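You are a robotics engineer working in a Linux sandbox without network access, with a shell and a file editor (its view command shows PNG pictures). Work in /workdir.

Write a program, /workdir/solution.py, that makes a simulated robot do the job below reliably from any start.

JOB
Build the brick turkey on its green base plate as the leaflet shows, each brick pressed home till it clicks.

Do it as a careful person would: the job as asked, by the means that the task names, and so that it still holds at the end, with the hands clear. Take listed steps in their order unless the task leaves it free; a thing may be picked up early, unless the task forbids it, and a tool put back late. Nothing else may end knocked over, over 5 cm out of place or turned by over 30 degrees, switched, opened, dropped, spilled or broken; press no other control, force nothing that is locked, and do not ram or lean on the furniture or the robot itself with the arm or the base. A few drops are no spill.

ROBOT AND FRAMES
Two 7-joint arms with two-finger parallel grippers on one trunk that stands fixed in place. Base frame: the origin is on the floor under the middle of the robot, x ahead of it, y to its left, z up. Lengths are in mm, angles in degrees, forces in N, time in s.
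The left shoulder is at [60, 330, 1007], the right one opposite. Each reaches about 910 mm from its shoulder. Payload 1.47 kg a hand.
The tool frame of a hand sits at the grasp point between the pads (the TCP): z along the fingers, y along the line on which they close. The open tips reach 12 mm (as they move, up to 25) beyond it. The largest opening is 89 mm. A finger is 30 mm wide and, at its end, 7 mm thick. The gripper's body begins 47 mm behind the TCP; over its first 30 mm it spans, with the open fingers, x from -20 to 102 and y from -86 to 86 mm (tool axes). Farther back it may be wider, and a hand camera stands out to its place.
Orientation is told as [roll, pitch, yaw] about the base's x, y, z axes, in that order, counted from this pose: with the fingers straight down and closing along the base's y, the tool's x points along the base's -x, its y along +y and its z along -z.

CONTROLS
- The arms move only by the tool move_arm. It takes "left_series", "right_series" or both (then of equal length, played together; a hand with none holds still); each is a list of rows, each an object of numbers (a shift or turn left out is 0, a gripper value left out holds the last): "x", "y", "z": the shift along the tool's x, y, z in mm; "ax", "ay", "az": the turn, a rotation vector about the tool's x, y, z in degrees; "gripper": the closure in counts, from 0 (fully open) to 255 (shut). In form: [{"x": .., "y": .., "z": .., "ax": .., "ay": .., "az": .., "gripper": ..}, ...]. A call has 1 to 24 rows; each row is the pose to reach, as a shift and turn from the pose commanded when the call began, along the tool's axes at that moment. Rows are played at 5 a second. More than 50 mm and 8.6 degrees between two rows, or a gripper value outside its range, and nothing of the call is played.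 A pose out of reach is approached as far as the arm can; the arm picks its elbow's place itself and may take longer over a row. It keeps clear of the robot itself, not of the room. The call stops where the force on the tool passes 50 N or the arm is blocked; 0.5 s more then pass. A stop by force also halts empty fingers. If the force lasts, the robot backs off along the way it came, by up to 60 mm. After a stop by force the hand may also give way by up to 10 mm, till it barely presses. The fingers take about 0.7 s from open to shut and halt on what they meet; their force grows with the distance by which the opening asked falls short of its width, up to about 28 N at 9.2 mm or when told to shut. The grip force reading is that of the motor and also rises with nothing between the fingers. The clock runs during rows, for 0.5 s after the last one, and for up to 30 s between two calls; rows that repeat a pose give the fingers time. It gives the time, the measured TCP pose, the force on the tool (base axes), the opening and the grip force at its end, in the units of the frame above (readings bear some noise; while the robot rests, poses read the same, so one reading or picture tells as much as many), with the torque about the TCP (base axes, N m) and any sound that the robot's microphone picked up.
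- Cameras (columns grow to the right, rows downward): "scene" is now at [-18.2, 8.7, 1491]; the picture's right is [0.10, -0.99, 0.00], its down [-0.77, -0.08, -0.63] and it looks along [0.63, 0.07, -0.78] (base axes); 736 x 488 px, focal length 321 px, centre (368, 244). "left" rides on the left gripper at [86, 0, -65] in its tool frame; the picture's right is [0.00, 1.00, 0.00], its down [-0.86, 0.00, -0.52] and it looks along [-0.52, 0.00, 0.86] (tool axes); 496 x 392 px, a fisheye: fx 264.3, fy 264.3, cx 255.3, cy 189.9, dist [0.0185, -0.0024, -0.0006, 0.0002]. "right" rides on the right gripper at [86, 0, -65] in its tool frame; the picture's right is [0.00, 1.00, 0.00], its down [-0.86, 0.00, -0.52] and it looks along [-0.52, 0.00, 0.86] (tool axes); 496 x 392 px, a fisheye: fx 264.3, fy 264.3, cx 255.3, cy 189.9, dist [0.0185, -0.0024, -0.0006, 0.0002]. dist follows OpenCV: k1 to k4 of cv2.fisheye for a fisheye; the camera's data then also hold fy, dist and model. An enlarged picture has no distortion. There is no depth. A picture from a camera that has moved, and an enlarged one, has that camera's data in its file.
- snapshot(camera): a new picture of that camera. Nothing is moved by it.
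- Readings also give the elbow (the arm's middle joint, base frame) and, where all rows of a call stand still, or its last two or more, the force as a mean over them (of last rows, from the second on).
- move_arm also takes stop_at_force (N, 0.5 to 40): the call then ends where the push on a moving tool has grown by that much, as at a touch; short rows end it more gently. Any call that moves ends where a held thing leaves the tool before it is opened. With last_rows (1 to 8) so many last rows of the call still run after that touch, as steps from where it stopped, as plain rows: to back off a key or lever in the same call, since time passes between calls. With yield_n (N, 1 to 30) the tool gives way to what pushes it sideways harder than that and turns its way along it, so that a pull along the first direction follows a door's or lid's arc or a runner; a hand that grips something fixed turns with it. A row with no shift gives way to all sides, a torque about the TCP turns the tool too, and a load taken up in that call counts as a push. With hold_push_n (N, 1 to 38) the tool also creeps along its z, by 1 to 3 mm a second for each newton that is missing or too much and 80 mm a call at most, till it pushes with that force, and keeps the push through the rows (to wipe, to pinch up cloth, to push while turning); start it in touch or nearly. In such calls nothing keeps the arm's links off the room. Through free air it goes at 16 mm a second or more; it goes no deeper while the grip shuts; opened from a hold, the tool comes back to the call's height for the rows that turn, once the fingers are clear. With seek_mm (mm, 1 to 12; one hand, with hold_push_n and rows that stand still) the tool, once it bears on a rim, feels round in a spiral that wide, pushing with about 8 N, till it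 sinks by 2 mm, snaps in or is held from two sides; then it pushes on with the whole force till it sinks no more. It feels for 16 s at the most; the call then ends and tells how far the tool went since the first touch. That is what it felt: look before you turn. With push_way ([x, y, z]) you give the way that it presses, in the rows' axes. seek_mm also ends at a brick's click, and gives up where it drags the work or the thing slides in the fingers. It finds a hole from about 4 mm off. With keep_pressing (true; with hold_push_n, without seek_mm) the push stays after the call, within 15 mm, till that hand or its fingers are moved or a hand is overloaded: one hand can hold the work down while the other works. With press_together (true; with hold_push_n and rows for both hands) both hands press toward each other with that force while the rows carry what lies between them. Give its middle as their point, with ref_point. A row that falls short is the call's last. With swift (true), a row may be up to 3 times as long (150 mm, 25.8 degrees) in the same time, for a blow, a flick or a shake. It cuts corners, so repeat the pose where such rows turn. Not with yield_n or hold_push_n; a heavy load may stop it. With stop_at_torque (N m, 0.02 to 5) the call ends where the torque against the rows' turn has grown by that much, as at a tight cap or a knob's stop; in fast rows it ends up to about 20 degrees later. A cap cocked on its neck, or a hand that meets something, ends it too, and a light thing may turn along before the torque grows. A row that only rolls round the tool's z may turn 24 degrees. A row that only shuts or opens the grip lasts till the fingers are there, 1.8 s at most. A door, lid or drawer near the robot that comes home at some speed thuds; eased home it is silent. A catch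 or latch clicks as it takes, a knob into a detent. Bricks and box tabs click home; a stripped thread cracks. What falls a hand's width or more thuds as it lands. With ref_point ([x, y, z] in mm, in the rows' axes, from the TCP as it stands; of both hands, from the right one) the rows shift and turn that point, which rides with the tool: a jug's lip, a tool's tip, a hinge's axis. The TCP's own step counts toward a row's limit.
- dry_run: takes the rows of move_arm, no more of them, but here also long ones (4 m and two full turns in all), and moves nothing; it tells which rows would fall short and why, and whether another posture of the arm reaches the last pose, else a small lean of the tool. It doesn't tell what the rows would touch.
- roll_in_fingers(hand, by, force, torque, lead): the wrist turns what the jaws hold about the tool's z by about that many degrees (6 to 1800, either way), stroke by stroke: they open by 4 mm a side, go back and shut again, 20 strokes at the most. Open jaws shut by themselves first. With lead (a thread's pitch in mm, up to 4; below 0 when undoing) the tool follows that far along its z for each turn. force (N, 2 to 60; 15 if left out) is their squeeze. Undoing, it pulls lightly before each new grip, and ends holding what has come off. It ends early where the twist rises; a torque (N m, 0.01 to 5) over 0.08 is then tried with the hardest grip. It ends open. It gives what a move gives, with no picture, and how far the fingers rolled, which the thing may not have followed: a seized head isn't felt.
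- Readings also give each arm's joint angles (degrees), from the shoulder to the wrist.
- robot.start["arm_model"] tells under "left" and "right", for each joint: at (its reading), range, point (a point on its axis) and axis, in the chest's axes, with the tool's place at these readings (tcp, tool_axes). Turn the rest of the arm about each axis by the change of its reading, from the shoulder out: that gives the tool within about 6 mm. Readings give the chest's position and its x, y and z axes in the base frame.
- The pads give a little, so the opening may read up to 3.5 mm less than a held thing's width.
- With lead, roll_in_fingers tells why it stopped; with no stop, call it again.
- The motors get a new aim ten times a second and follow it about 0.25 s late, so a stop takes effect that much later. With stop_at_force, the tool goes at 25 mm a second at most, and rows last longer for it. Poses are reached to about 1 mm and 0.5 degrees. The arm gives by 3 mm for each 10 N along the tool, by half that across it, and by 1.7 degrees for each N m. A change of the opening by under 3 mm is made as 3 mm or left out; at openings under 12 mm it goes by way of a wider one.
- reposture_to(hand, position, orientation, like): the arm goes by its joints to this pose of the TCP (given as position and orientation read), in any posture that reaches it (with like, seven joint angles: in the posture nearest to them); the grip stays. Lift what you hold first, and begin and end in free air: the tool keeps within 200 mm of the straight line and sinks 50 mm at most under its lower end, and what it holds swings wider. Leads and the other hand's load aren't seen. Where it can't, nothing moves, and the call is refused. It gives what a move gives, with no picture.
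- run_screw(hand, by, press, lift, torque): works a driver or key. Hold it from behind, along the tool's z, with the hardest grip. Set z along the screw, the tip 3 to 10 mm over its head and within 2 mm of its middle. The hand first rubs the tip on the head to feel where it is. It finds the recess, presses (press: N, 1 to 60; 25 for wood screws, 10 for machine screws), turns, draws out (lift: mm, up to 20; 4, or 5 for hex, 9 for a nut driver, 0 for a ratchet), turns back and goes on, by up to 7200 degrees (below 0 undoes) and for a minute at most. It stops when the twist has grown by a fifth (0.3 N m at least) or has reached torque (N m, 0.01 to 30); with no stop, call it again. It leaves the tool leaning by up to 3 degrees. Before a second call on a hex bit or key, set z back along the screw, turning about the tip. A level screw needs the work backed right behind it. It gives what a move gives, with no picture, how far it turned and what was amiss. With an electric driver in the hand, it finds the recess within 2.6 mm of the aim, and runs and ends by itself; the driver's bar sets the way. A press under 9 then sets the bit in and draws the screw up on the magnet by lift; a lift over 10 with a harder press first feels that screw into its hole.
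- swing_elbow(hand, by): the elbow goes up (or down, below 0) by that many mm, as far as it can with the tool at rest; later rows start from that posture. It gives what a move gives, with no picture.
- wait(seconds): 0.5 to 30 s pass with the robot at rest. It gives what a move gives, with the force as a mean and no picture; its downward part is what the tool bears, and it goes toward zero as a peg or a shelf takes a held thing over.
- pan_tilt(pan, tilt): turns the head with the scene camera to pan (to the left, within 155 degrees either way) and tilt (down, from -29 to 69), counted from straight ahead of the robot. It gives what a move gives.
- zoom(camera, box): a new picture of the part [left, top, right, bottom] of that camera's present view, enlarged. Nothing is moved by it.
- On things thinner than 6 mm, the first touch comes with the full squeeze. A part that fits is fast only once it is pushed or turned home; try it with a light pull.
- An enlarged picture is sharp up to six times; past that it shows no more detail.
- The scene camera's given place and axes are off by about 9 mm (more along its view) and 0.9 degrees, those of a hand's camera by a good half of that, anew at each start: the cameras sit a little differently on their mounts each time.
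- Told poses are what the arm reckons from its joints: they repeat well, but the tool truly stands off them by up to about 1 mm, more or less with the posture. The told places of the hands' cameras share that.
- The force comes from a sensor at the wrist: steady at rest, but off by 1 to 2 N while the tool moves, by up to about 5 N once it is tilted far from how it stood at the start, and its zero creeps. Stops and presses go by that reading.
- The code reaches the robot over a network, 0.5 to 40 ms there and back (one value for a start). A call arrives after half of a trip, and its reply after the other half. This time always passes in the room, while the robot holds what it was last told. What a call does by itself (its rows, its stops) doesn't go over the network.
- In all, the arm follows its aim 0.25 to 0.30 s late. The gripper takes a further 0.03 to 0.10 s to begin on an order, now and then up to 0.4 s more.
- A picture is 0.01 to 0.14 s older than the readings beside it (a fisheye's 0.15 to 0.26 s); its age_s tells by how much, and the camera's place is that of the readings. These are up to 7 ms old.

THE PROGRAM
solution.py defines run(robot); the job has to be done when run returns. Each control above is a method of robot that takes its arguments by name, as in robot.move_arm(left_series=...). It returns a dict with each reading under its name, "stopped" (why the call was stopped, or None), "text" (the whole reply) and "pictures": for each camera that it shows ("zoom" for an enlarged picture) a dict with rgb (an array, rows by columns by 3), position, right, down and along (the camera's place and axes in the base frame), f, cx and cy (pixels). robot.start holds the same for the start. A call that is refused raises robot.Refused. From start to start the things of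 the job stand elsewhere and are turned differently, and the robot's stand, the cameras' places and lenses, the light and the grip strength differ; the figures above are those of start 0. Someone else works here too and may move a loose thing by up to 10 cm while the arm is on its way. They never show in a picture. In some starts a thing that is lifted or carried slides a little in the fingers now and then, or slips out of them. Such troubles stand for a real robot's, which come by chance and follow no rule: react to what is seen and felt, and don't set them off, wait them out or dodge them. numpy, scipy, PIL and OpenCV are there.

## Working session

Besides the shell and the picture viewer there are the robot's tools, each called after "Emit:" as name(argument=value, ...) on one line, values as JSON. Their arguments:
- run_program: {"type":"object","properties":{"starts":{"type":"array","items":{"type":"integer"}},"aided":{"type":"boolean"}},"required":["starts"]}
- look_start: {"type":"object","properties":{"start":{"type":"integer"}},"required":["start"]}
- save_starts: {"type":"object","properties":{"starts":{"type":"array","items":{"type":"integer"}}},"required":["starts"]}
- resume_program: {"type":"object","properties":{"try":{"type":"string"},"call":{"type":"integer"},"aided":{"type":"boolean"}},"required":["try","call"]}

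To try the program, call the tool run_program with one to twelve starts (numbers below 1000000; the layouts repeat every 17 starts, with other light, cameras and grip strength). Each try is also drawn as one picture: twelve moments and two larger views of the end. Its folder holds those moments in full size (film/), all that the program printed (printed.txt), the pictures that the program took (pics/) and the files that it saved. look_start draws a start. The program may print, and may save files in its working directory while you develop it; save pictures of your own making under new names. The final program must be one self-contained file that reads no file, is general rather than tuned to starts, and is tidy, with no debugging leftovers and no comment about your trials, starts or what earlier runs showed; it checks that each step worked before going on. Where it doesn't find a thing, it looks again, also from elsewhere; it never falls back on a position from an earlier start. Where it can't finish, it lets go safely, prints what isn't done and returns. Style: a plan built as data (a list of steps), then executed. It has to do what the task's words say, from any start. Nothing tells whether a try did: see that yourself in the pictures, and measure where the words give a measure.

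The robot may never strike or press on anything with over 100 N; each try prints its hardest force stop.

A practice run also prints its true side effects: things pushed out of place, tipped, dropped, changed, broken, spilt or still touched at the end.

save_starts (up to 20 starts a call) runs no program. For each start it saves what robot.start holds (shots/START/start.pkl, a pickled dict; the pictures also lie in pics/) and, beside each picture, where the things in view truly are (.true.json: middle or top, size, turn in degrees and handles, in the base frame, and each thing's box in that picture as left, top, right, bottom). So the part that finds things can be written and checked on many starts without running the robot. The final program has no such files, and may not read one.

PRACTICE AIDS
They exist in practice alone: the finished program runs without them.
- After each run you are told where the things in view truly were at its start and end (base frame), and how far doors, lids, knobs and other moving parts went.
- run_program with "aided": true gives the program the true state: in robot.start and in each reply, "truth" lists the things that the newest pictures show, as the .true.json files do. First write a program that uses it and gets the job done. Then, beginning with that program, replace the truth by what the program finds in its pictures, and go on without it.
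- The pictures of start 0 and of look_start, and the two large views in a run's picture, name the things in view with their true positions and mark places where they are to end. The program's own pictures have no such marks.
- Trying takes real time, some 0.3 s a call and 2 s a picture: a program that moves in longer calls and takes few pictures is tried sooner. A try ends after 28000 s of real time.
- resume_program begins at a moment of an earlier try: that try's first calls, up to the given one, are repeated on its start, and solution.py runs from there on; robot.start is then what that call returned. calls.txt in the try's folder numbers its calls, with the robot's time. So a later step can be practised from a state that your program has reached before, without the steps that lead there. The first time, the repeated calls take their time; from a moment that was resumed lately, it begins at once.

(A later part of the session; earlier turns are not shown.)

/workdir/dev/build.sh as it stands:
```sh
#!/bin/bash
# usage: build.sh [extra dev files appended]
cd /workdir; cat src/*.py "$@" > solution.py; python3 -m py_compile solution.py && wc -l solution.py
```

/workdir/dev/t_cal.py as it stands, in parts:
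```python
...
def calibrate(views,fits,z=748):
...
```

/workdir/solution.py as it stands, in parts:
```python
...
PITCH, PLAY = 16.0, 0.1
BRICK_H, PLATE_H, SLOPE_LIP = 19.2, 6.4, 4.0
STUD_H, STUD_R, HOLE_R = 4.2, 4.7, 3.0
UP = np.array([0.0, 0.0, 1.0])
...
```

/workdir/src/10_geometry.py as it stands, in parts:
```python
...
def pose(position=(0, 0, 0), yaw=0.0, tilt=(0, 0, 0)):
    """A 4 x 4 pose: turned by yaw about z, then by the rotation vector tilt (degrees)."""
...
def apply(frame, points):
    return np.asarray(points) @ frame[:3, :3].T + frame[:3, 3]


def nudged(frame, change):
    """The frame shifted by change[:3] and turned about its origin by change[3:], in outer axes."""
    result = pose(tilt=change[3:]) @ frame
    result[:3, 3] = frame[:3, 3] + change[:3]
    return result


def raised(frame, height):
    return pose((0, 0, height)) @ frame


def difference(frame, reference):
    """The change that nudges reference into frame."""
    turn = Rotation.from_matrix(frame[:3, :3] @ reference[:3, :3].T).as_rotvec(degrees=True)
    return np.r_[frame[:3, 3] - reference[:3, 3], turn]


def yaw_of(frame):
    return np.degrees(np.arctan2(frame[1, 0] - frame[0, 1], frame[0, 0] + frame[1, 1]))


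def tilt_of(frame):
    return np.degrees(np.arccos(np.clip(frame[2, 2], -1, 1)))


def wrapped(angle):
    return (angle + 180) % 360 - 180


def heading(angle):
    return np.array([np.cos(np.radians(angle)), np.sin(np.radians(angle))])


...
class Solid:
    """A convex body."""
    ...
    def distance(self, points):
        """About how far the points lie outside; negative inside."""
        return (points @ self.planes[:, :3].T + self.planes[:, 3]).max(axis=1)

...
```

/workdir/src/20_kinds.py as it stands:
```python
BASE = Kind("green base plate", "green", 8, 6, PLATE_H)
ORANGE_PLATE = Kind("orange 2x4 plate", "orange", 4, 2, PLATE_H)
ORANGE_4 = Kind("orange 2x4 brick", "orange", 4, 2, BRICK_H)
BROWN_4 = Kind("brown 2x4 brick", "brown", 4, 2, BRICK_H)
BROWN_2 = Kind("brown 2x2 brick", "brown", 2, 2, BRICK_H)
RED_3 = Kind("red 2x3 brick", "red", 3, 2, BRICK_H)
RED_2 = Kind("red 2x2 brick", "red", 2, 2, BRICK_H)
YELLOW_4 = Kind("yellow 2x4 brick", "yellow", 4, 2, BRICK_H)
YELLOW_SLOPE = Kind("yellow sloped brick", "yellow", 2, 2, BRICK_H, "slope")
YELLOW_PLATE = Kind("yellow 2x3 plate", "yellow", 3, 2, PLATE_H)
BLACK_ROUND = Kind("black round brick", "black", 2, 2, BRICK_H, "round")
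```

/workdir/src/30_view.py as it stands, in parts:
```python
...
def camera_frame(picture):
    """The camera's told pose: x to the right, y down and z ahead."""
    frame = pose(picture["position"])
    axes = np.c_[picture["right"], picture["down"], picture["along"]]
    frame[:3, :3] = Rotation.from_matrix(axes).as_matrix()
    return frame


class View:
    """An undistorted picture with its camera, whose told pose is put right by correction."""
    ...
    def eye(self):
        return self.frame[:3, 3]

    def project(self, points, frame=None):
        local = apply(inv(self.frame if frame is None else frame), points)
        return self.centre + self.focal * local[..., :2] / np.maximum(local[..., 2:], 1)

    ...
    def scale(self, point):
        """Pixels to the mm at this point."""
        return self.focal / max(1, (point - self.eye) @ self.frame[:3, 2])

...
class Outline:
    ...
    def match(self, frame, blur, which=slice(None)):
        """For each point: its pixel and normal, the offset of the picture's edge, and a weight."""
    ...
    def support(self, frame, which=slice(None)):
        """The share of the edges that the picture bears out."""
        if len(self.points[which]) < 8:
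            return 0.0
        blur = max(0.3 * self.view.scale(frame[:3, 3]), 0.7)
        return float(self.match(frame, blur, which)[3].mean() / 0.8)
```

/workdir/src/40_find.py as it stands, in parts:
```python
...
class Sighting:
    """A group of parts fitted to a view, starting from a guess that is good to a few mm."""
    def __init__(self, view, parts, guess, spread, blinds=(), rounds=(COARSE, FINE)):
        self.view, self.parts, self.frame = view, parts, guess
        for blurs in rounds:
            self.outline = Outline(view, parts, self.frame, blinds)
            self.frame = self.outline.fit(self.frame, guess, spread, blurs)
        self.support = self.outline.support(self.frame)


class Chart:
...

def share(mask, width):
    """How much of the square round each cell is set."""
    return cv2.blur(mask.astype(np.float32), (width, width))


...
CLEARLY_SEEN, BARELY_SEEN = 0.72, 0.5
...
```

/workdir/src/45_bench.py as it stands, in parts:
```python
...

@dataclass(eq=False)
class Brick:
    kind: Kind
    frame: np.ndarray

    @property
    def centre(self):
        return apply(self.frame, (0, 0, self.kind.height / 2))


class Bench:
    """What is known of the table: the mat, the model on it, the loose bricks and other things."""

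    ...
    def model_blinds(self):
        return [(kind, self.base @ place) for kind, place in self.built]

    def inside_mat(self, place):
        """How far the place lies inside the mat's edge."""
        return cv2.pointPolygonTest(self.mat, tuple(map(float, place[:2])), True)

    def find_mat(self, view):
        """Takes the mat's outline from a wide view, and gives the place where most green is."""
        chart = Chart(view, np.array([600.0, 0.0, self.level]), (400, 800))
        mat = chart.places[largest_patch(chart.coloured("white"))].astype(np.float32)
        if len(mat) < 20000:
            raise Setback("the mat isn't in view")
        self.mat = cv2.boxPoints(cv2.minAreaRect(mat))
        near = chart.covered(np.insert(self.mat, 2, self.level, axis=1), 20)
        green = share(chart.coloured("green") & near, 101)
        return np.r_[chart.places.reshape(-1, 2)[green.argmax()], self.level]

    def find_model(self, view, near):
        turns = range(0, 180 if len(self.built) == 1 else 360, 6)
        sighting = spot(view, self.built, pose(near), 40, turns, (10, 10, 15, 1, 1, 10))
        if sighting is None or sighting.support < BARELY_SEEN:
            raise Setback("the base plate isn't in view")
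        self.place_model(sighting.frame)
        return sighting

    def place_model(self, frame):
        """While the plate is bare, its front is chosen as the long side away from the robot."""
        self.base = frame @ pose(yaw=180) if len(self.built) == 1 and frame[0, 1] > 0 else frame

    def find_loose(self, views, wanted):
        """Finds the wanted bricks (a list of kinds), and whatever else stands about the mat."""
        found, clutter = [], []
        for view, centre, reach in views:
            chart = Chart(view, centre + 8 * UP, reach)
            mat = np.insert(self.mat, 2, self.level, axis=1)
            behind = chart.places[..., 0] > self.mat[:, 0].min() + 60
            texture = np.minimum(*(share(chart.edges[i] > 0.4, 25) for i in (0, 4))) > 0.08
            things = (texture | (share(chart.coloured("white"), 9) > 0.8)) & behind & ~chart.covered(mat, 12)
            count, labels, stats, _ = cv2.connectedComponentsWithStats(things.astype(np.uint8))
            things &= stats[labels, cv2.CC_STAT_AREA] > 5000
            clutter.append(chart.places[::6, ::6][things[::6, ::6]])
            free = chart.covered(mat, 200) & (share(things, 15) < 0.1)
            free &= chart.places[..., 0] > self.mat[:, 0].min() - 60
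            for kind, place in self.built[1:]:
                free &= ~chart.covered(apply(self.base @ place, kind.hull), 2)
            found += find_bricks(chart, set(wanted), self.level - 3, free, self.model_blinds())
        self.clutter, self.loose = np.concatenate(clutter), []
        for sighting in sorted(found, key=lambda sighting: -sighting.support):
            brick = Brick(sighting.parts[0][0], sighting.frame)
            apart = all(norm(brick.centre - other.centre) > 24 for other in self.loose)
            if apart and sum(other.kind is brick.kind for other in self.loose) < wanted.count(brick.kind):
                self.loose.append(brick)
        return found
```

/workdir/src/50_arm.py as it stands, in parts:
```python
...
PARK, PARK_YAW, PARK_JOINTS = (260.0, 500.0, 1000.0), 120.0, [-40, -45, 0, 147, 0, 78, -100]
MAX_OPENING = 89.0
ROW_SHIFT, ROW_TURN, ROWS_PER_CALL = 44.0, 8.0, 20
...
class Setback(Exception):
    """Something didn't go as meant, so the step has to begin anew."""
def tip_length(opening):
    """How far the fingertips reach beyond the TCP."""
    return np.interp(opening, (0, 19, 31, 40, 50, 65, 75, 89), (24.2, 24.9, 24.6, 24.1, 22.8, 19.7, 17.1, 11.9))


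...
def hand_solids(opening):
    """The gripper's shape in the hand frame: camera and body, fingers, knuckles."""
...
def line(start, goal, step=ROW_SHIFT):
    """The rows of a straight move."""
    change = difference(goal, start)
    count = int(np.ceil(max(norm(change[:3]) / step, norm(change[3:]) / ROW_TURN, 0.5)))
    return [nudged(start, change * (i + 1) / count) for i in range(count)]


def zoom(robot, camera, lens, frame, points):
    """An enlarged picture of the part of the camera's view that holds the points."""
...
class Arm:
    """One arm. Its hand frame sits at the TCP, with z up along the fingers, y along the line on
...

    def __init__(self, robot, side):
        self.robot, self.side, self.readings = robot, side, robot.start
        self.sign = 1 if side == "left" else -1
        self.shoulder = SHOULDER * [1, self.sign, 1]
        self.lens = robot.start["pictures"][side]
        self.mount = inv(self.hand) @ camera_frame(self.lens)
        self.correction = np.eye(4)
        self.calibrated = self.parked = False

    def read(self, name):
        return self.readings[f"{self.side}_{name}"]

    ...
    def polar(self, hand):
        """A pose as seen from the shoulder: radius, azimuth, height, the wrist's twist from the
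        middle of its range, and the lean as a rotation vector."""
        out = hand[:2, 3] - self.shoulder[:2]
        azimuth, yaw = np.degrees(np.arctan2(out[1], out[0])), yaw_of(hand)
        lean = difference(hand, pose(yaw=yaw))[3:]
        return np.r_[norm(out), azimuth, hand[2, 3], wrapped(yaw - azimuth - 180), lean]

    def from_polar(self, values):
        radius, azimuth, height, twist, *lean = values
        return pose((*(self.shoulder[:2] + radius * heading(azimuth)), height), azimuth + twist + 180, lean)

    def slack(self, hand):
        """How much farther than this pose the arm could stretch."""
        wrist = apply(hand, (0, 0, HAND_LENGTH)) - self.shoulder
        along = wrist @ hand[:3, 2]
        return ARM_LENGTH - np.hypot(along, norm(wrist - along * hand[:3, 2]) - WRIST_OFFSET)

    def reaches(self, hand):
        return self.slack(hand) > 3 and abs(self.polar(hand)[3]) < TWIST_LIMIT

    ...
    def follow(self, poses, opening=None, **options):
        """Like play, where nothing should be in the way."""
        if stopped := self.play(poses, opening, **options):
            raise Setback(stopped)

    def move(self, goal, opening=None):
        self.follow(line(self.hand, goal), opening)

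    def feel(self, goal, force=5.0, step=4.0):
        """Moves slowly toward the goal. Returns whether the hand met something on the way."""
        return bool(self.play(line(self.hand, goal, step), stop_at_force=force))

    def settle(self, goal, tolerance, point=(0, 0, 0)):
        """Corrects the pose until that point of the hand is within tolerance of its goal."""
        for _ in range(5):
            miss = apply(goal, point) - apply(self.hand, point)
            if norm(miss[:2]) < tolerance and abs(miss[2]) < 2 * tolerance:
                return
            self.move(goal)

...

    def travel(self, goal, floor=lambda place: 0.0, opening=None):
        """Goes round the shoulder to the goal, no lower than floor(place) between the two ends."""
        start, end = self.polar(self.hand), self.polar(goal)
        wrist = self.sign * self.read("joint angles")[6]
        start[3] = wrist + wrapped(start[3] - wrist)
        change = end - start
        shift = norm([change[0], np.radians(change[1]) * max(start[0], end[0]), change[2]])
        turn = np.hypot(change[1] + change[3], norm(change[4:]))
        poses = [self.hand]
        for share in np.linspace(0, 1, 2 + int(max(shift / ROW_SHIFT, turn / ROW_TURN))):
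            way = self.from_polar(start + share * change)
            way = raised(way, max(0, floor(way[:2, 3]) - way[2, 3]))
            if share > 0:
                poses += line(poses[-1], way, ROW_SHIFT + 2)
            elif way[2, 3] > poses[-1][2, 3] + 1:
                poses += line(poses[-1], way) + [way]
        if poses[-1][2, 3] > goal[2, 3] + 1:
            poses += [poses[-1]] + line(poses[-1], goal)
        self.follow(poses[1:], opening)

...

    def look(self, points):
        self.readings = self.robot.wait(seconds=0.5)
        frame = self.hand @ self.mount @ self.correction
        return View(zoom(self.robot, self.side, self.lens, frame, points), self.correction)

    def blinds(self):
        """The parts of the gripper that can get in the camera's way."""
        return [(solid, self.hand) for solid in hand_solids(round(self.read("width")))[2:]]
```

View /workdir/pics/a.png

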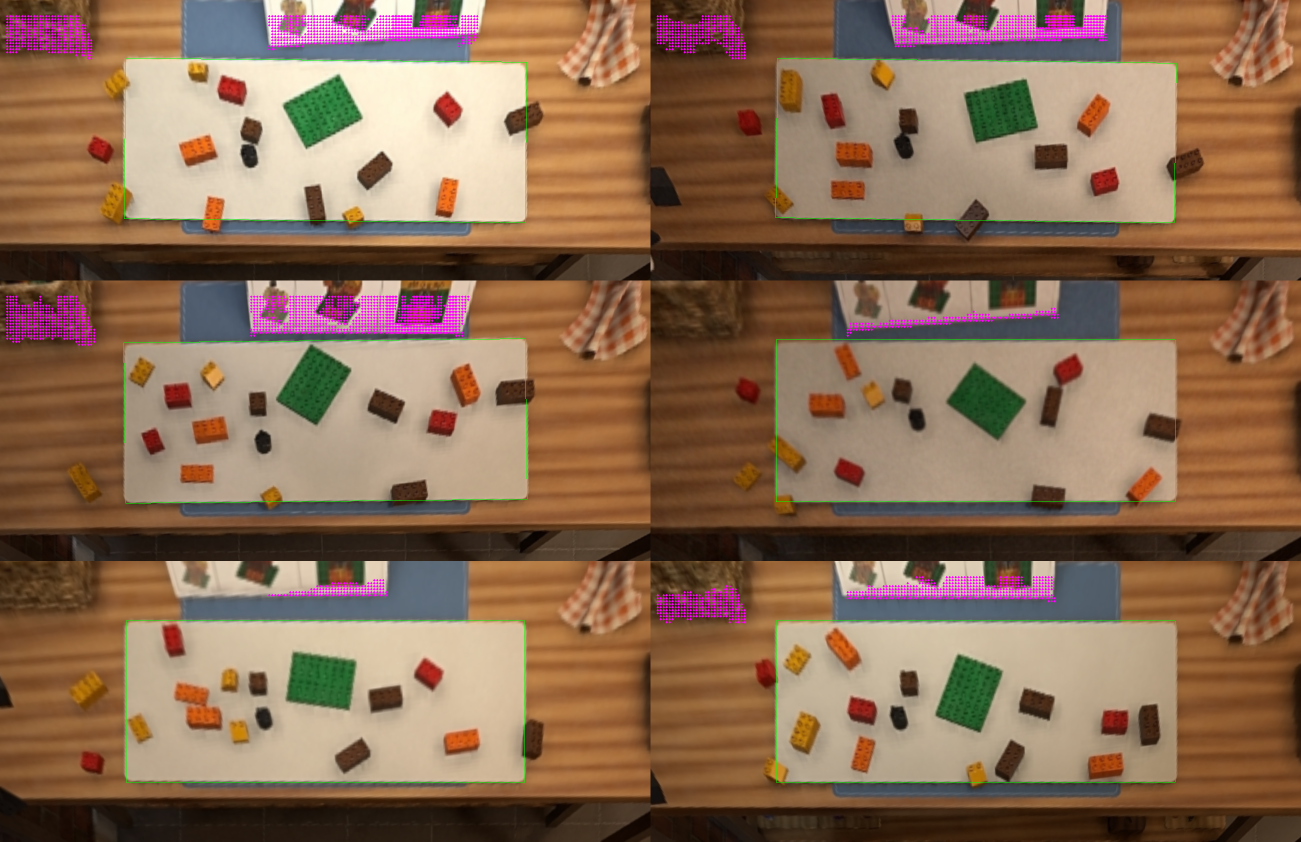

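```bash
cd /workdir; cat > src/25_plan.py <<'E'


# ---------------------------------------------------------------- the plan

@dataclass(frozen=True)
class Step:
    """One brick of the leaflet. The base plate's x runs along its length and its y toward the tail."""
    number: int                 # the leaflet's step
    kind: Kind
    centre: tuple               # in studs from the middle of the plate
    level: float                # of its underside, above the plate
    turn: float = 0
    hand_turns: tuple = (0, 180)    # the ways that the hand may stand over the plate
    hand_shift: tuple = (0, 0)      # off the brick's middle, to keep the fingers off its neighbours
    away: tuple = (0, 0)            # the side on which it comes down clear of its neighbours

    @property
    def place(self):
        return pose((*(PITCH * np.array(self.centre)), BASE.height + self.level), self.turn)

    def __str__(self):
        return f"step {self.number} ({self.kind.name})"


FROM_FRONT = (90,)
PLAN = [
    Step(2, ORANGE_PLATE, (0, -2), 0),
    Step(3, BROWN_4, (0, 0), 0, hand_turns=FROM_FRONT, away=(0, 1)),
    Step(3, BROWN_4, (0, 2), 0, hand_turns=(90, 270), away=(0, 1)),
    Step(4, RED_3, (-1.5, 2), BRICK_H),
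    Step(4, RED_3, (1.5, 2), BRICK_H, away=(1, 0)),
    Step(5, BROWN_4, (0, 0), BRICK_H, hand_turns=FROM_FRONT, hand_shift=(0, -3), away=(0, -1)),
    Step(6, ORANGE_4, (-2, 2), 2 * BRICK_H, hand_shift=(6, 0)),
    Step(6, ORANGE_4, (2, 2), 2 * BRICK_H, hand_shift=(-6, 0), away=(1, 0)),
    Step(7, YELLOW_4, (0, 2), 3 * BRICK_H),
    Step(7, YELLOW_SLOPE, (-3, 2), 3 * BRICK_H, turn=180, hand_shift=(-2, 0), away=(-1, 0)),
    Step(7, YELLOW_SLOPE, (3, 2), 3 * BRICK_H, hand_shift=(2, 0), away=(1, 0)),
    Step(8, RED_2, (0, 0), 2 * BRICK_H, hand_turns=FROM_FRONT, hand_shift=(0, -5), away=(0, -1)),
    Step(9, YELLOW_PLATE, (0, -0.5), 3 * BRICK_H, turn=90, hand_turns=FROM_FRONT, hand_shift=(0, 6), away=(0, -1)),
    Step(10, BROWN_2, (0, 0), 3 * BRICK_H + PLATE_H, hand_turns=FROM_FRONT, hand_shift=(0, -3), away=(0, -1)),
    Step(11, BLACK_ROUND, (0, 0), 4 * BRICK_H + PLATE_H, hand_turns=FROM_FRONT),
]
E
cat > src/55_grips.py <<'E'


# ---------------------------------------------------------------- grips

TIP_HEIGHT, STUD_TIP_HEIGHT = 7.5, 1.0
LOOK_HEIGHT = 45.0


@dataclass
class Grip:
    """A way to hold a brick: the hand's pose in the brick's frame, and the width between the pads."""
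    frame: np.ndarray
    width: float

    @classmethod
    def on(cls, kind, turn, shift=(0, 0), lean=0):
        """Bricks are held by their sides, thin plates by their studs."""
        across = 1 if turn % 180 == 0 else 0
        width, height = 2 * kind.half[across], TIP_HEIGHT
        if kind.height < BRICK_H:
            width, height = 2 * (kind.studs[:, across].max() + STUD_R), kind.height + STUD_TIP_HEIGHT
        tips = pose((*shift, height), turn) @ pose(tilt=(0, lean, 0))
        return cls(tips @ pose((0, 0, tip_length(width))), width)


def grips_for(step):
    """The grips with which the step's brick can be put in its place."""
    shift = apply(pose(yaw=-step.turn), (*step.hand_shift, 0))[:2]
    return [Grip.on(step.kind, turn - step.turn, shift) for turn in step.hand_turns]


def grips_to_move(kind):
    """Grips that will do to carry a brick elsewhere, each with a cost."""
    turns = (0, 180) if kind.form == "slope" else (0, 90, 180, 270)
    return [(Grip.on(kind, turn, shift * heading(turn), lean), 5 * abs(shift) + 5 * abs(lean))
            for turn, shift, lean in product(turns, (0, -7, 7), (0, -12, 12, -22, 22))]


def symmetries(brick):
    return [brick.frame @ pose(yaw=turn) for turn in range(0, 360, brick.kind.period)]
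E
python3 - <<'E'
p='/workdir/src/45_bench.py'; s=open(p).read()
s=s.replace('''    def find_mat(self, view):''','''    def room(self, hand, opening, ignore=None):
        """The least gap between the gripper in this pose and the things round it."""
        parts = [(b.kind, b.frame) for b in self.loose if b is not ignore] + self.model_blinds()
        points = [apply(frame, kind.points) for kind, frame in parts if norm(frame[:2, 3] - hand[:2, 3]) < 220]
        if not points:
            return np.inf
        local = apply(inv(hand), np.concatenate(points))
        return min(solid.distance(local).min() for solid in hand_solids(round(opening)))

    def room_to_clutter(self, hand, opening=50):
        """The same for the things behind the mat, which are taken to be tall."""
        near = self.clutter[norm(self.clutter - hand[:2, 3], axis=1) < 200]
        if not len(near):
            return np.inf
        local = apply(inv(hand), np.insert(near, 2, hand[2, 3] + 90, axis=1))
        return min(solid.distance(local).min() for solid in hand_solids(round(opening)))

    def cruise(self, place):
        """The height at which the TCP, with a brick below it, passes over everything at this place."""
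        nearness = 1 if self.base is None else np.clip((230 - norm(place - self.base[:2, 3])) / 80, 0, 1)
        return self.level + 82 + nearness * max(0, self.top - self.level - 34)

    def find_mat(self, view):''')
s=s.replace('''            brick = Brick(sighting.parts[0][0], sighting.frame)
''','''            brick = Brick(sighting.parts[0][0], sighting.frame)
            self.set_down(brick, sighting.view.eye)
''')
s=s.replace('''    def find_loose(self''','''    def set_down(self, brick, eye):
        """Slides a brick that was seen from afar along the line of sight, until it rests."""
        flat = tilt_of(brick.frame) < 6 and self.inside_mat(brick.centre) > 0
        drop = apply(brick.frame, brick.kind.hull)[:, 2].min() - (self.level if flat else self.level - 6)
        if abs(drop) < 20:
            sight = brick.centre - eye
            brick.frame = pose(-drop * sight / sight[2]) @ brick.frame

    def find_loose(self''')
open(p,'w').write(s)
p='/workdir/src/50_arm.py'; s=open(p).read()
a=s.index('    def travel(self'); b=s.index('    def look(self')
s=s[:a]+'''    def travel(self, goal, opening=None):
        """Goes round the shoulder to the goal, over what lies on the table and short of what stands behind."""
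        start, end = self.polar(self.hand), self.polar(goal)
        wrist = self.sign * self.read("joint angles")[6]
        start[3] = wrist + wrapped(start[3] - wrist)
        change = end - start
        shift = norm([change[0], np.radians(change[1]) * max(start[0], end[0]), change[2]])
        turn = np.hypot(change[1] + change[3], norm(change[4:]))
        if shift < 15 and turn < 15:
            return self.move(goal, opening)
        poses = [self.hand]
        for part in np.linspace(0, 1, 2 + int(max(shift / ROW_SHIFT, turn / ROW_TURN))):
            values = start + part * change
            while 0 < part < 1 and self.bench.room_to_clutter(self.from_polar(values)) < 15:
                values[0] -= 10
            way = self.from_polar(values)
            way = raised(way, max(0, self.bench.cruise(way[:2, 3]) - way[2, 3]))
            if part > 0:
                poses += line(poses[-1], way, ROW_SHIFT + 2)
            elif way[2, 3] > poses[-1][2, 3] + 3:
                poses += line(poses[-1], way) + [way]
        if poses[-1][2, 3] > goal[2, 3] + 1:
            poses += [poses[-1]] + line(poses[-1], goal)
        self.follow(poses[1:], opening)

    def park(self):
        """Takes the arm out of the way, and its elbow back up."""
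        if self.parked:
            return
        position, yaw = np.array(PARK) * [1, self.sign, 1], PARK_YAW * self.sign
        self.travel(pose(position, yaw))
        if abs(self.read("joint angles")[2]) > 15:
            with suppress(self.robot.Refused):
                self.readings = self.robot.reposture_to(hand=self.side, position=position.tolist(),
                                                        orientation=[0, 0, yaw], like=PARK_JOINTS)
        self.parked = True

'''+s[b:]
s=s.replace('''    def __init__(self, robot, side):
        self.robot, self.side, self.readings = robot, side, robot.start''','''    def __init__(self, robot, side, bench):
        self.robot, self.side, self.bench, self.readings = robot, side, bench, robot.start''')
s=s.replace('''    def reaches(self, hand):''','''    def radius(self, place):
        return norm(np.asarray(place)[..., :2] - self.shoulder[:2], axis=-1)

    def reaches(self, hand):''')
open(p,'w').write(s)
p='/workdir/src/40_find.py'; s=open(p).read()
s=s.replace('''def share(mask, width):''','''def calibrate(sightings, frame, frame_spread, camera_spread):
    """The correction of a camera's told pose, and the pose of one thing, that agree best with
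    its sightings of that thing. Also gives the mean misfit in pixels."""
    seen = []
    for sighting in sightings:
        view, outline = sighting.view, sighting.outline
        pixels, normals, offsets, weights = outline.match(sighting.frame, max(0.7, 0.3 * view.scale(frame[:3, 3])))
        seen.append((view, outline.points, pixels + normals * offsets[:, None], normals * np.sqrt(weights)[:, None]))

    def misfits(x):
        correction, placed = nudged(np.eye(4), x[:6]), nudged(frame, x[6:])
        return np.concatenate([((view.project(apply(placed, points), view.told @ correction) - pixels)
                                * normals).sum(axis=1) for view, points, pixels, normals in seen])

    spread = np.r_[camera_spread, frame_spread]
    x = least_squares(lambda x: np.r_[misfits(x * spread) / 5, x], np.zeros(12)).x * spread
    return nudged(np.eye(4), x[:6]), nudged(frame, x[6:]), float(abs(misfits(x)).mean())


def share(mask, width):''')
open(p,'w').write(s)
E
cat > src/60_build.py <<'E'


# ---------------------------------------------------------------- building

EASY_RADIUS = 655.0
ATTEMPTS = 6
CLICK_FORCE = 28.0
ARM_STIFFNESS = 1.6
PRESS_SLANT = 0.25
HAND_CAMERA_SPREAD = (6, 6, 10, 0.6, 0.6, 0.6)
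SCENE_CAMERA_SPREAD = (8, 8, 10, 1, 1, 1)


def box_round(centre, reach):
    return np.asarray(centre) + np.array(list(product(*[(-r, r) for r in reach])))


class Builder:
    def __init__(self, robot):
        self.robot, self.bench = robot, Bench()
        self.arms = [Arm(robot, side, self.bench) for side in ("left", "right")]
        self.scene_correction = None
        self.todo = []

    # ------------------------------------------------------------ looking

    def scene_view(self, centre, reach):
        lens = self.robot.start["pictures"]["scene"]
        correction = np.eye(4) if self.scene_correction is None else self.scene_correction
        points = box_round(centre, (*reach, 20))
        return View(zoom(self.robot, "scene", lens, camera_frame(lens) @ correction, points), correction)

    def survey(self):
        """Finds the mat, the model and the bricks still to be used, with the arms out of the way."""
        bench = self.bench
        for arm in sorted(self.arms, key=lambda arm: -arm.read("position")[2]):
            arm.park()
        near = bench.find_mat(self.scene_view((600, 0, bench.level), (400, 800)))
        known = bench.base
        sighting = bench.find_model(self.scene_view(near, (130, 130)), near)
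        if self.scene_correction is None and known is not None and any(arm.calibrated for arm in self.arms):
            if abs(wrapped(yaw_of(known) - yaw_of(sighting.frame))) > 90:
                known = known @ pose(yaw=180)
            self.scene_correction, base, _ = calibrate([sighting], known, [0.1] * 6, SCENE_CAMERA_SPREAD)
            bench.place_model(base)
            bench.find_mat(self.scene_view((600, 0, bench.level), (400, 800)))
        elif not any(arm.calibrated for arm in self.arms):
            bench.level = bench.base[2, 3]
        middle = np.r_[bench.mat.mean(axis=0), bench.level]
        areas = [(middle + [20, y, 0], (270, 250)) for y in (-370, 0, 370)]
        views = [(self.scene_view(centre, reach), centre, reach) for centre, reach in areas]
        bench.find_loose(views, [step.kind for step in self.todo])

    def engage(self, arm):
        """Makes this the arm at work."""
        for other in self.arms:
            if other is not arm:
                other.park()
        if not arm.calibrated:
            self.calibrate_hand(arm)

    def calibrate_hand(self, arm):
        """Finds how the hand's camera sits, from three views of the model and a touch on its top."""
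        bench, sightings = self.bench, []
        for inward, sideways, twist in ((30, -30, -90), (50, 0, 0), (30, 30, 90))[::arm.sign]:
            radius, azimuth = arm.polar(bench.base)[:2]
            arm.travel(arm.from_polar((min(radius, 710) - inward, azimuth + np.degrees(sideways / radius),
                                       bench.top + 95, twist, 0, 0, 0)), MAX_OPENING)
            sightings.append(self.sight_model(arm, 36, (10, 10, 10, 2, 2, 5)))
            bench.base = sightings[-1].frame
        level = arm.hand[2, 3]
        bench.base = pose(np.mean([s.frame[:3, 3] for s in sightings], axis=0), yaw_of(bench.base))
        self.touch_model(arm)
        level = arm.hand[2, 3] - tip_length(0) - (bench.top - bench.level)
        arm.move(raised(arm.hand, 50))
        correction, base, misfit = calibrate(sightings, pose((*bench.base[:2, 3], level), yaw_of(bench.base)),
                                             (20, 20, 0.01, 0.01, 0.01, 10), HAND_CAMERA_SPREAD)
        if misfit > 4:
            raise Setback("the views of the base plate disagree")
        arm.correction, arm.calibrated, bench.base, bench.level = correction, True, base, level

    def sight_model(self, arm, radius, spread, view=None, blinds=()):
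        bench = self.bench
        view = view or arm.look(box_round(bench.base[:3, 3], (75, 75, 0)))
        turns = (0, -4, 4) if radius > 10 else (0,)
        sighting = spot(view, bench.built, bench.base, radius, turns, spread, arm.blinds() + list(blinds))
        if sighting is None or min(sighting.support, sighting.body_support) < BARELY_SEEN:
            raise Setback("the model isn't where it was")
        return sighting

    def touch_model(self, arm):
        """Sets the shut fingertips on the model's highest studs."""
        bench = self.bench
        kind, place = max(bench.built, key=lambda part: part[1][2, 3] + part[0].height)
        top = apply(bench.base @ place, (*kind.studs.mean(axis=0), kind.height + STUD_H + tip_length(0)))
        radius, azimuth = arm.polar(pose(top))[:2]
        hand = arm.from_polar((min(radius, 705), azimuth, top[2], np.clip(arm.polar(arm.hand)[3], -90, 90), 0, 0, 0))
        arm.travel(raised(hand, 30), 0)
        if not arm.feel(raised(hand, -25), force=3, step=3):
            raise Setback("the fingers didn't meet the model")

    # ------------------------------------------------------------ choosing grips

    def pick_cost(self, arm, brick, frame, grip):
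        """What it costs this arm to take the brick so, and the opening to come with; None if it can't."""
        hand = frame @ grip.frame
        if not (arm.reaches(hand) and arm.reaches(raised(hand, LOOK_HEIGHT))):
            return None
        for play, cost in ((12, 0), (7, 60)):
            opening = min(grip.width + play, MAX_OPENING)
            if self.bench.room(hand, opening, brick) > 2 and self.bench.room_to_clutter(hand, opening) > 8:
                twist = arm.polar(hand)[3]
                cost += abs(twist - arm.polar(arm.hand)[3]) + 4 * max(0, abs(twist) - 130)
                return cost + 200 * arm.parked + 5 * max(0, 25 - arm.slack(hand)), opening
        return None

    def ways(self, step, bricks):
        """The ways to take one of the bricks straight to its place, best first."""
        ways = []
        for arm, grip in product(self.arms, grips_for(step)):
            goal = self.bench.base @ step.place @ grip.frame
            if not arm.reaches(goal):
                continue
            for brick in bricks:
                for frame in symmetries(brick):
                    if pick := self.pick_cost(arm, brick, frame, grip):
                        turn = abs(arm.polar(goal)[3] - arm.polar(frame @ grip.frame)[3])
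                        ways.append(Way(pick[0] + turn, arm, brick, frame, grip, pick[1]))
        return sorted(ways, key=lambda way: way.cost)

    def ways_to_move(self, brick):
        ways = [Way(pick[0] + cost, arm, brick, brick.frame, grip, pick[1])
                for arm, (grip, cost) in product(self.arms, grips_to_move(brick.kind))
                if (pick := self.pick_cost(arm, brick, brick.frame, grip))]
        return sorted(ways, key=lambda way: way.cost)

    # ------------------------------------------------------------ taking and moving bricks

    def pick(self, way):
        """Takes the brick, after a close look at how it lies."""
        arm, brick, frame, grip = way.arm, way.brick, way.frame, way.grip
        self.engage(arm)
        for _ in range(3):
            arm.travel(raised(frame @ grip.frame, LOOK_HEIGHT), way.opening)
            view = arm.look(box_round(brick.centre, (brick.kind.radius + 22,) * 2 + (12,)))
            sighting = spot(view, [(brick.kind, np.eye(4))], frame, 20, (0, -8, 8), (8, 8, 4, 6, 6, 10), arm.blinds())
            if sighting is None or sighting.support < BARELY_SEEN:
                raise Setback(f"the {brick.kind.name} isn't where it was")
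            change, frame = difference(sighting.frame, frame), sighting.frame
            brick.frame = frame
            if norm(change[:3]) < 12 and norm(change[3:]) < 10:
                break
        if tilt_of(frame) < 3.5:
            frame = pose(frame[:3, 3], yaw_of(frame))
        hand = frame @ grip.frame
        above = hand @ pose((0, 0, 25))
        arm.move(above)
        if arm.feel(hand, step=5):
            arm.move(raised(arm.hand, LOOK_HEIGHT))
            raise Setback(f"the fingers met something beside the {brick.kind.name}")
        arm.settle(hand, 0.8)
        if abs(arm.grip(0) - grip.width) > 3.5:
            arm.grip(way.opening)
            arm.move(above)
            raise Setback(f"the fingers didn't close on the {brick.kind.name}")
        self.bench.loose.remove(brick)
        arm.held = Brick(brick.kind, inv(arm.hand) @ frame)

    def free_places(self, arm, near, keep_clear=()):
        """Places on the mat with room all round, the nearest first."""
        bench = self.bench
        low, high = bench.mat.min(axis=0), bench.mat.max(axis=0)
        places = np.mgrid[low[0]:high[0]:15, low[1]:high[1]:15].reshape(2, -1).T
        places = places[[bench.inside_mat(place) > 45 for place in places]]
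        gaps = cdist(places, [bench.base[:2, 3], *keep_clear]).min(axis=1) - 95
        for brick in bench.loose:
            gaps = np.minimum(gaps, norm(places - brick.centre[:2], axis=1) - brick.kind.radius)
        cost = norm(places - near, axis=1) + 8 * (65 - gaps).clip(0) + 3 * (arm.radius(places) - 620).clip(0)
        return places[np.argsort(cost)][np.sort(cost) < cost.min() + 400]

    def relocate(self, brick, step=None, keep_clear=()):
        """Carries a brick to a free place; given a step, to one from which that step can be done."""
        for way in self.ways_to_move(brick)[:6]:
            arm = way.arm
            for place, yaw in product(self.free_places(arm, brick.centre[:2], keep_clear)[:40], range(0, 360, 30)):
                frame = pose((*place, self.bench.level), yaw_of(brick.frame) + yaw)
                hand, moved = frame @ way.grip.frame, Brick(brick.kind, frame)
                if (arm.reaches(raised(hand, LOOK_HEIGHT)) and self.bench.room(hand, way.opening, brick) > 6
                        and self.bench.room_to_clutter(hand) > 20 and (not step or self.ways(step, [moved]))):
                    self.pick(way)
                    self.set_down(arm, frame)
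                    return True
        return False

    def set_down(self, arm, frame):
        """Puts the held brick on the mat in this pose."""
        hand = frame @ inv(arm.held.frame)
        arm.travel(raised(hand, 20))
        arm.feel(raised(hand, -6), force=3, step=3)
        brick, arm.held = Brick(arm.held.kind, frame), None
        self.bench.loose.append(brick)
        arm.grip(min(arm.read("width") + 10, MAX_OPENING))
        arm.move(raised(arm.hand, LOOK_HEIGHT))

    # ------------------------------------------------------------ bringing the model near

    def suits(self, places, margin=0):
        """Whether both arms can build on the plate at these places."""
        clear = cdist(places, self.bench.clutter).min(axis=1, initial=np.inf) > 125 + margin
        return clear & np.all([arm.radius(places) < EASY_RADIUS - margin for arm in self.arms], axis=0)

    def bring_near(self):
        """Slides the model over the mat to where both arms work at ease, clearing its way first."""
        bench = self.bench
        here = bench.base[:2, 3]
        if self.suits(here[None])[0]:
            return
        low, high = bench.mat.min(axis=0), bench.mat.max(axis=0)
        sites = np.mgrid[low[0]:high[0]:10, low[1]:high[1]:10].reshape(2, -1).T
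        sites = [site for site in sites[self.suits(sites, 15)] if bench.inside_mat(site) > 75]

        def in_the_way(site):
            corners = apply(bench.base, BASE.body.corners)
            swept = Solid(np.r_[corners - 30 * UP, corners + np.r_[site - here, 60], corners + 60 * UP,
                                corners + np.r_[site - here, -30]])
            return [b for b in bench.loose if swept.distance(apply(b.frame, b.kind.points)).min() < 15]

        site = min(sites, key=lambda site: norm(site - here) + 100 * len(in_the_way(site)))
        for brick in in_the_way(site):
            self.relocate(brick, keep_clear=np.linspace(here, site, 5))
        arm = min(self.arms, key=lambda arm: arm.radius(here))
        self.engage(arm)
        self.touch_model(arm)
        start = arm.hand
        arm.play(line(start, pose((*(site - here), 0)) @ start, 6), hold_push_n=8)
        bench.base = pose((*(arm.hand - start)[:2, 3], 0)) @ bench.base
        arm.move(raised(arm.hand, 60), MAX_OPENING)
        sighting = self.sight_model(arm, 30, (10, 10, 1, 0.5, 0.5, 10))
        bench.place_model(sighting.frame)

    # ------------------------------------------------------------ attaching a brick

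    def sight_held(self, arm, step, radius):
        """Measures the held brick and the model in one picture."""
        bench, held = self.bench, arm.held
        around = box_round((bench.base @ step.place)[:3, 3], (55, 55, 0))
        view = arm.look(np.r_[around, apply(arm.hand @ held.frame, held.kind.hull)])
        hand = arm.hand
        sighting = Sighting(view, [(held.kind, np.eye(4))], hand @ held.frame, (3, 3, 3, 3, 3, 3), arm.blinds())
        if sighting.support < BARELY_SEEN:
            raise Setback(f"the {held.kind.name} isn't in the fingers as it was")
        held.frame = inv(hand) @ sighting.frame
        bench.base = self.sight_model(arm, radius, (5, 5, 1, 0.5, 0.5, 5), view, [(held.kind, sighting.frame)]).frame

    def over(self, arm, step, height, aside=0.0):
        """The hand's pose that has the held brick this high over its place."""
        offset = pose((*(aside * np.array(step.away)), height))
        return self.bench.base @ offset @ step.place @ inv(arm.held.frame)

    def press(self, arm, force):
        """Pushes down till the force is reached, slanting toward the shoulder, since the arm
        gives way outward. Returns whether a click was heard."""
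        start = arm.hand
        inward = -heading(arm.polar(start)[1])
        goal = pose(np.r_[PRESS_SLANT * inward, -1] * (force / ARM_STIFFNESS + 8)) @ start
        arm.play(line(start, goal, 1.5), stop_at_force=force)
        return "click" in str(arm.readings.get("heard"))

    def attach(self, arm, step):
        bench = self.bench
        clear = max(bench.top - (bench.base @ step.place)[2, 3], STUD_H) + 14
        arm.travel(self.over(arm, step, clear, 2.5))
        self.sight_held(arm, step, 24)
        arm.move(self.over(arm, step, clear, 2.5))
        if arm.feel(self.over(arm, step, STUD_H + 3, 2.5), step=5):
            raise Setback(f"the {step.kind.name} met something on its way down")
        for _ in range(4):
            self.sight_held(arm, step, 4)
            arm.settle(self.over(arm, step, STUD_H + 2.5), 0.35, arm.held.frame[:3, 3])
            arm.feel(raised(arm.hand, -8), force=3, step=1.5)
            if self.press(arm, CLICK_FORCE):
                break
            arm.move(self.over(arm, step, STUD_H + 3))
        else:
            raise Setback(f"the {step.kind.name} doesn't click")
        arm.held = None
        arm.grip(arm.read("width") + 8)
        bench.built.append((step.kind, step.place))
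        arm.move(raised(arm.hand, 45))

    # ------------------------------------------------------------ the whole job

    def do(self, step):
        bricks = [brick for brick in self.bench.loose if brick.kind is step.kind]
        if not bricks:
            raise Setback(f"no {step.kind.name} is in view")
        if not self.ways(step, bricks) and not any(self.relocate(brick, step) for brick in bricks):
            raise Setback(f"no {step.kind.name} can be taken")
        way = self.ways(step, [brick for brick in self.bench.loose if brick.kind is step.kind])[0]
        self.pick(way)
        self.attach(way.arm, step)

    def build(self, plan):
        self.todo = list(plan)
        self.survey()
        self.engage(min(self.arms, key=lambda arm: arm.radius(self.bench.base[:3, 3])))
        self.survey()
        while self.todo:
            self.bring_near()
            self.do(self.todo[0])
            self.todo.pop(0)
        for arm in self.arms:
            arm.park()


def run(robot):
    Builder(robot).build(PLAN)
E
python3 - <<'E'
p='/workdir/src/55_grips.py'; s=open(p).read()
s=s.replace('''def grips_for(step):''','''@dataclass
class Way:
    """A way to take a brick. frame is the brick's pose, or one that looks the same."""
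    cost: float
    arm: Arm
    brick: Brick
    frame: np.ndarray
    grip: Grip
    opening: float


def grips_for(step):''')
open(p,'w').write(s)
p='/workdir/src/40_find.py'; s=open(p).read()
s=s.replace('''        self.support = self.outline.support(self.frame)
''','''        self.support = self.outline.support(self.frame)
        self.body_support = self.outline.support(self.frame, ~self.outline.on_stud)
''')
open(p,'w').write(s)
p='/workdir/src/50_arm.py'; s=open(p).read()
s=s.replace('''        self.calibrated = self.parked = False
''','''        self.calibrated = self.parked = False
        self.held = None
''')
open(p,'w').write(s)
E
cat > dev/x_log.py <<'E'


# ---- dev logging
import pickle, traceback, time
np.set_printoptions(suppress=True, linewidth=200, precision=2)
LOG=[]; OUT=open('trace.txt','w'); STATE=dict(clock=0,n=0,tag='')
def T(*a): print(f"[{STATE['clock']:.0f} #{STATE['n']}]",*a,file=OUT,flush=True)
class Proxy:
    def __init__(s,r): s._r=r; s.start=r.start; s.Refused=r.Refused
    def __getattr__(s,k):
        f=getattr(s._r,k)
        def g(**kw):
            STATE['n']+=1
            r=f(**kw); STATE['clock']=r.get('clock',STATE['clock'])
            if r.get('truth'): STATE['truth']=r['truth']
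            if k=='move_arm':
                h='left' if 'left_series' in kw else 'right'
                ex={a:b for a,b in r.items() if not a.startswith(('left','right','chest','head','stopped')) and a not in('text','truth','pictures','clock')}
                T('   move',h[0],len(kw[h+'_series']),{a:b for a,b in kw.items() if 'series' not in a} or '',r[h+'_position'],r[h+'_orientation'],'F',r[h+'_ft_force'],'w',r[h+'_width'],r[h+'_grasp_force'],(r['stopped'] or '')[:150],ex or '')
            return r
        return g
def wrap(cls,name,after=None,before=None):
    f=getattr(cls,name)
    def g(self,*a,**k):
        if before: before(self,*a,**k)
        try: r=f(self,*a,**k)
        except Setback as e:
            if not hasattr(e,'told'): e.told=1; T('SETBACK in',name,e); print(f"[{STATE['clock']:.0f} #{STATE['n']}] setback in {name}: {e}")
            raise
        if after: after(self,r,*a,**k)
        return r
    setattr(cls,name,g)
def ps(f): return f"{f[:3,3].round(1)} yaw {yaw_of(f):.1f} tilt {difference(f,pose(yaw=yaw_of(f)))[3:5].round(1)}"
def look_after(arm,view,points):
    b=arm.bench
    LOG.append(dict(n=STATE['n'],side=arm.side,rgb=view.rgb.astype(np.uint8),told=view.told,f=view.focal,c=view.centre,corr=arm.correction,hand=arm.hand,width=arm.read('width'),
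        base=b.base.copy(),nbuilt=len(b.built),held=None if arm.held is None else (arm.held.kind.name,arm.held.frame.copy()),tag=STATE['tag'],truth=STATE.get('truth')))
wrap(Arm,'look',look_after)
_spot=spot
def spot(view,parts,guess,*a,**k):
    s=_spot(view,parts,guess,*a,**k)
    T('  spot',parts[0][0].name,len(parts),None if s is None else (f'{s.support:.2f} {s.body_support:.2f}',difference(s.frame,guess).round(1).tolist(),ps(s.frame)))
    return s
def tag(t):
    def f(self,*a,**k): STATE['tag']=t; T(t,*[x for x in a if isinstance(x,Step)])
    return f
wrap(Builder,'survey',lambda s,r,*a:[T('  base',ps(s.bench.base),'level',s.bench.level)]+[T('  loose',b.kind.name,ps(b.frame)) for b in s.bench.loose],tag('survey'))
wrap(Builder,'calibrate_hand',lambda s,r,arm:T('  calibrated',arm.side,difference(arm.correction,np.eye(4)),ps(s.bench.base)),tag('calib'))
wrap(Builder,'pick',lambda s,r,w:T('  held',ps(w.arm.held.frame),w.arm.read('joint angles')),lambda s,w:(tag('pick')(s),T('  way',w.arm.side,w.brick.kind.name,ps(w.frame),'cost',round(w.cost),'opening',w.opening)))
wrap(Builder,'attach',lambda s,r,arm,step:T('  attached',arm.read('joint angles')),tag('attach'))
wrap(Builder,'relocate',None,tag('relocate')); wrap(Builder,'set_down',None,tag('set_down')); wrap(Builder,'touch_model',None,tag('touch')); wrap(Builder,'do',None,tag('do'))
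def rel(s,arm,step): return difference(inv(s.bench.base)@arm.hand@arm.held.frame,step.place)
wrap(Builder,'sight_held',lambda s,r,arm,step,*a:(STATE.update(step=step),T('  in hand',ps(arm.held.frame),'rel',rel(s,arm,step))))
_run=run
def run(robot):
    try: _run(Proxy(robot))
    except Exception: traceback.print_exc(file=OUT); print(traceback.format_exc()[-600:])
    pickle.dump(LOG,open('log.pkl','wb')); OUT.close()
E
cat > dev/x_press.py <<'E'

_press=Builder.press
def press(s,arm,force):
    step=STATE['step']; T('  TOUCH rel by reading',rel(s,arm,step))
    keep=(arm.held.frame.copy(),s.bench.base.copy())
    STATE['tag']='touching'; s.sight_held(arm,step,2)
    r=_press(s,arm,force); T('  PRESSED click',r,'rel by reading',rel(s,arm,step))
    STATE['tag']='clicked' if r else 'noclick'; s.sight_held(arm,step,4); STATE['tag']='attach'
    return r
Builder.press=press
E
dev/build.sh dev/x_log.py dev/x_press.py
```

```text
1266 solution.py
```

Emit:
run_program(starts=[5], aided=true)

```text
start 5: the program ran to its end; ended at 72 s after 31 calls; force stops 0; side effects: none; picture: runs/013_start5/film.png
truly, at the start (base frame, mm): green base plate middle [516.0, -42.0, 753.0], turned -172.0 degrees; orange two-by-four building plate middle [626.0, 266.0, 753.0], turned 42.0 degrees; brown two-by-four brick middle [360.0, -195.0, 760.0], turned 29.0 degrees; brown two-by-four brick middle [417.0, -423.0, 760.0], turned -22.0 degrees; red two-by-three brick middle [499.0, -272.0, 760.0], turned -113.0 degrees; red two-by-three brick middle [362.0, 163.0, 760.0], turned 101.0 degrees; brown two-by-four brick middle [482.0, -150.0, 760.0], turned 110.0 degrees; orange two-by-four brick middle [375.0, -285.0, 760.0], turned -106.0 degrees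; orange two-by-four brick middle [457.0, 208.0, 760.0], turned 88.0 degrees; yellow two-by-four brick middle [394.0, 350.0, 760.0], turned 89.0 degrees; yellow two-by-two sloped brick middle [346.0, 14.0, 760.0], turned 124.0 degrees; yellow two-by-two sloped brick middle [626.0, 160.0, 760.0], turned -81.0 degrees; red two-by-two brick middle [532.0, 352.0, 760.0], turned 10.0 degrees; yellow two-by-three building plate middle [522.0, 448.0, 745.0], turned -146.0 degrees; brown two-by-two brick middle [484.0, 98.0, 760.0], turned 90.0 degrees; black round brick middle [433.0, 81.0, 760.0], turned -75.0 degrees
truly, at the end (base frame, mm): green base plate middle [516.0, -42.0, 753.0], turned -172.0 degrees; orange two-by-four building plate middle [626.0, 266.0, 753.0], turned 42.0 degrees; brown two-by-four brick middle [360.0, -195.0, 760.0], turned 29.0 degrees; brown two-by-four brick middle [417.0, -423.0, 760.0], turned -22.0 degrees; red two-by-three brick middle [499.0, -272.0, 760.0], turned -113.0 degrees; red two-by-three brick middle [362.0, 163.0, 760.0], turned 101.0 degrees; brown two-by-four brick middle [482.0, -150.0, 760.0], turned 110.0 degrees; orange two-by-four brick middle [375.0, -285.0, 760.0], turned -106.0 degrees; orange two-by-four brick middle [457.0, 208.0, 760.0], turned 88.0 degrees; yellow two-by-four brick middle [394.0, 350.0, 760.0], turned 89.0 degrees; yellow two-by-two sloped brick middle [346.0, 14.0, 760.0], turned 124.0 degrees; yellow two-by-two sloped brick middle [626.0, 160.0, 760.0], turned -81.0 degrees; red two-by-two brick middle [532.0, 352.0, 760.0], turned 10.0 degrees; yellow two-by-three building plate middle [522.0, 448.0, 745.0], turned -146.0 degrees; brown two-by-two brick middle [484.0, 98.0, 760.0],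 turned 90.0 degrees; black round brick middle [433.0, 81.0, 760.0], turned -75.0 degrees
[71 #31] setback in do: no orange 2x4 plate can be taken
Traceback (most recent call last):
  File "solution.py", line 1254, in run
    try: _run(Proxy(robot))
         ~~~~^^^^^^^^^^^^^^
  File "solution.py", line 1198, in run
    Builder(robot).build(PLAN)
    ~~~~~~~~~~~~~~~~~~~~^^^^^^
  File "solution.py", line 1191, in build
    self.do(self.todo[0])
    ~~~~~~~^^^^^^^^^^^^^^
  File "solution.py", line 1224, in g
    try: r=f(self,*a,**k)
           ~^^^^^^^^^^^^^
  File "solution.py", line 1179, in do
    raise Setback(f"no {step.kind.name} can be taken")
<run_path>.Setback: no orange 2x4 plate can be taken
```

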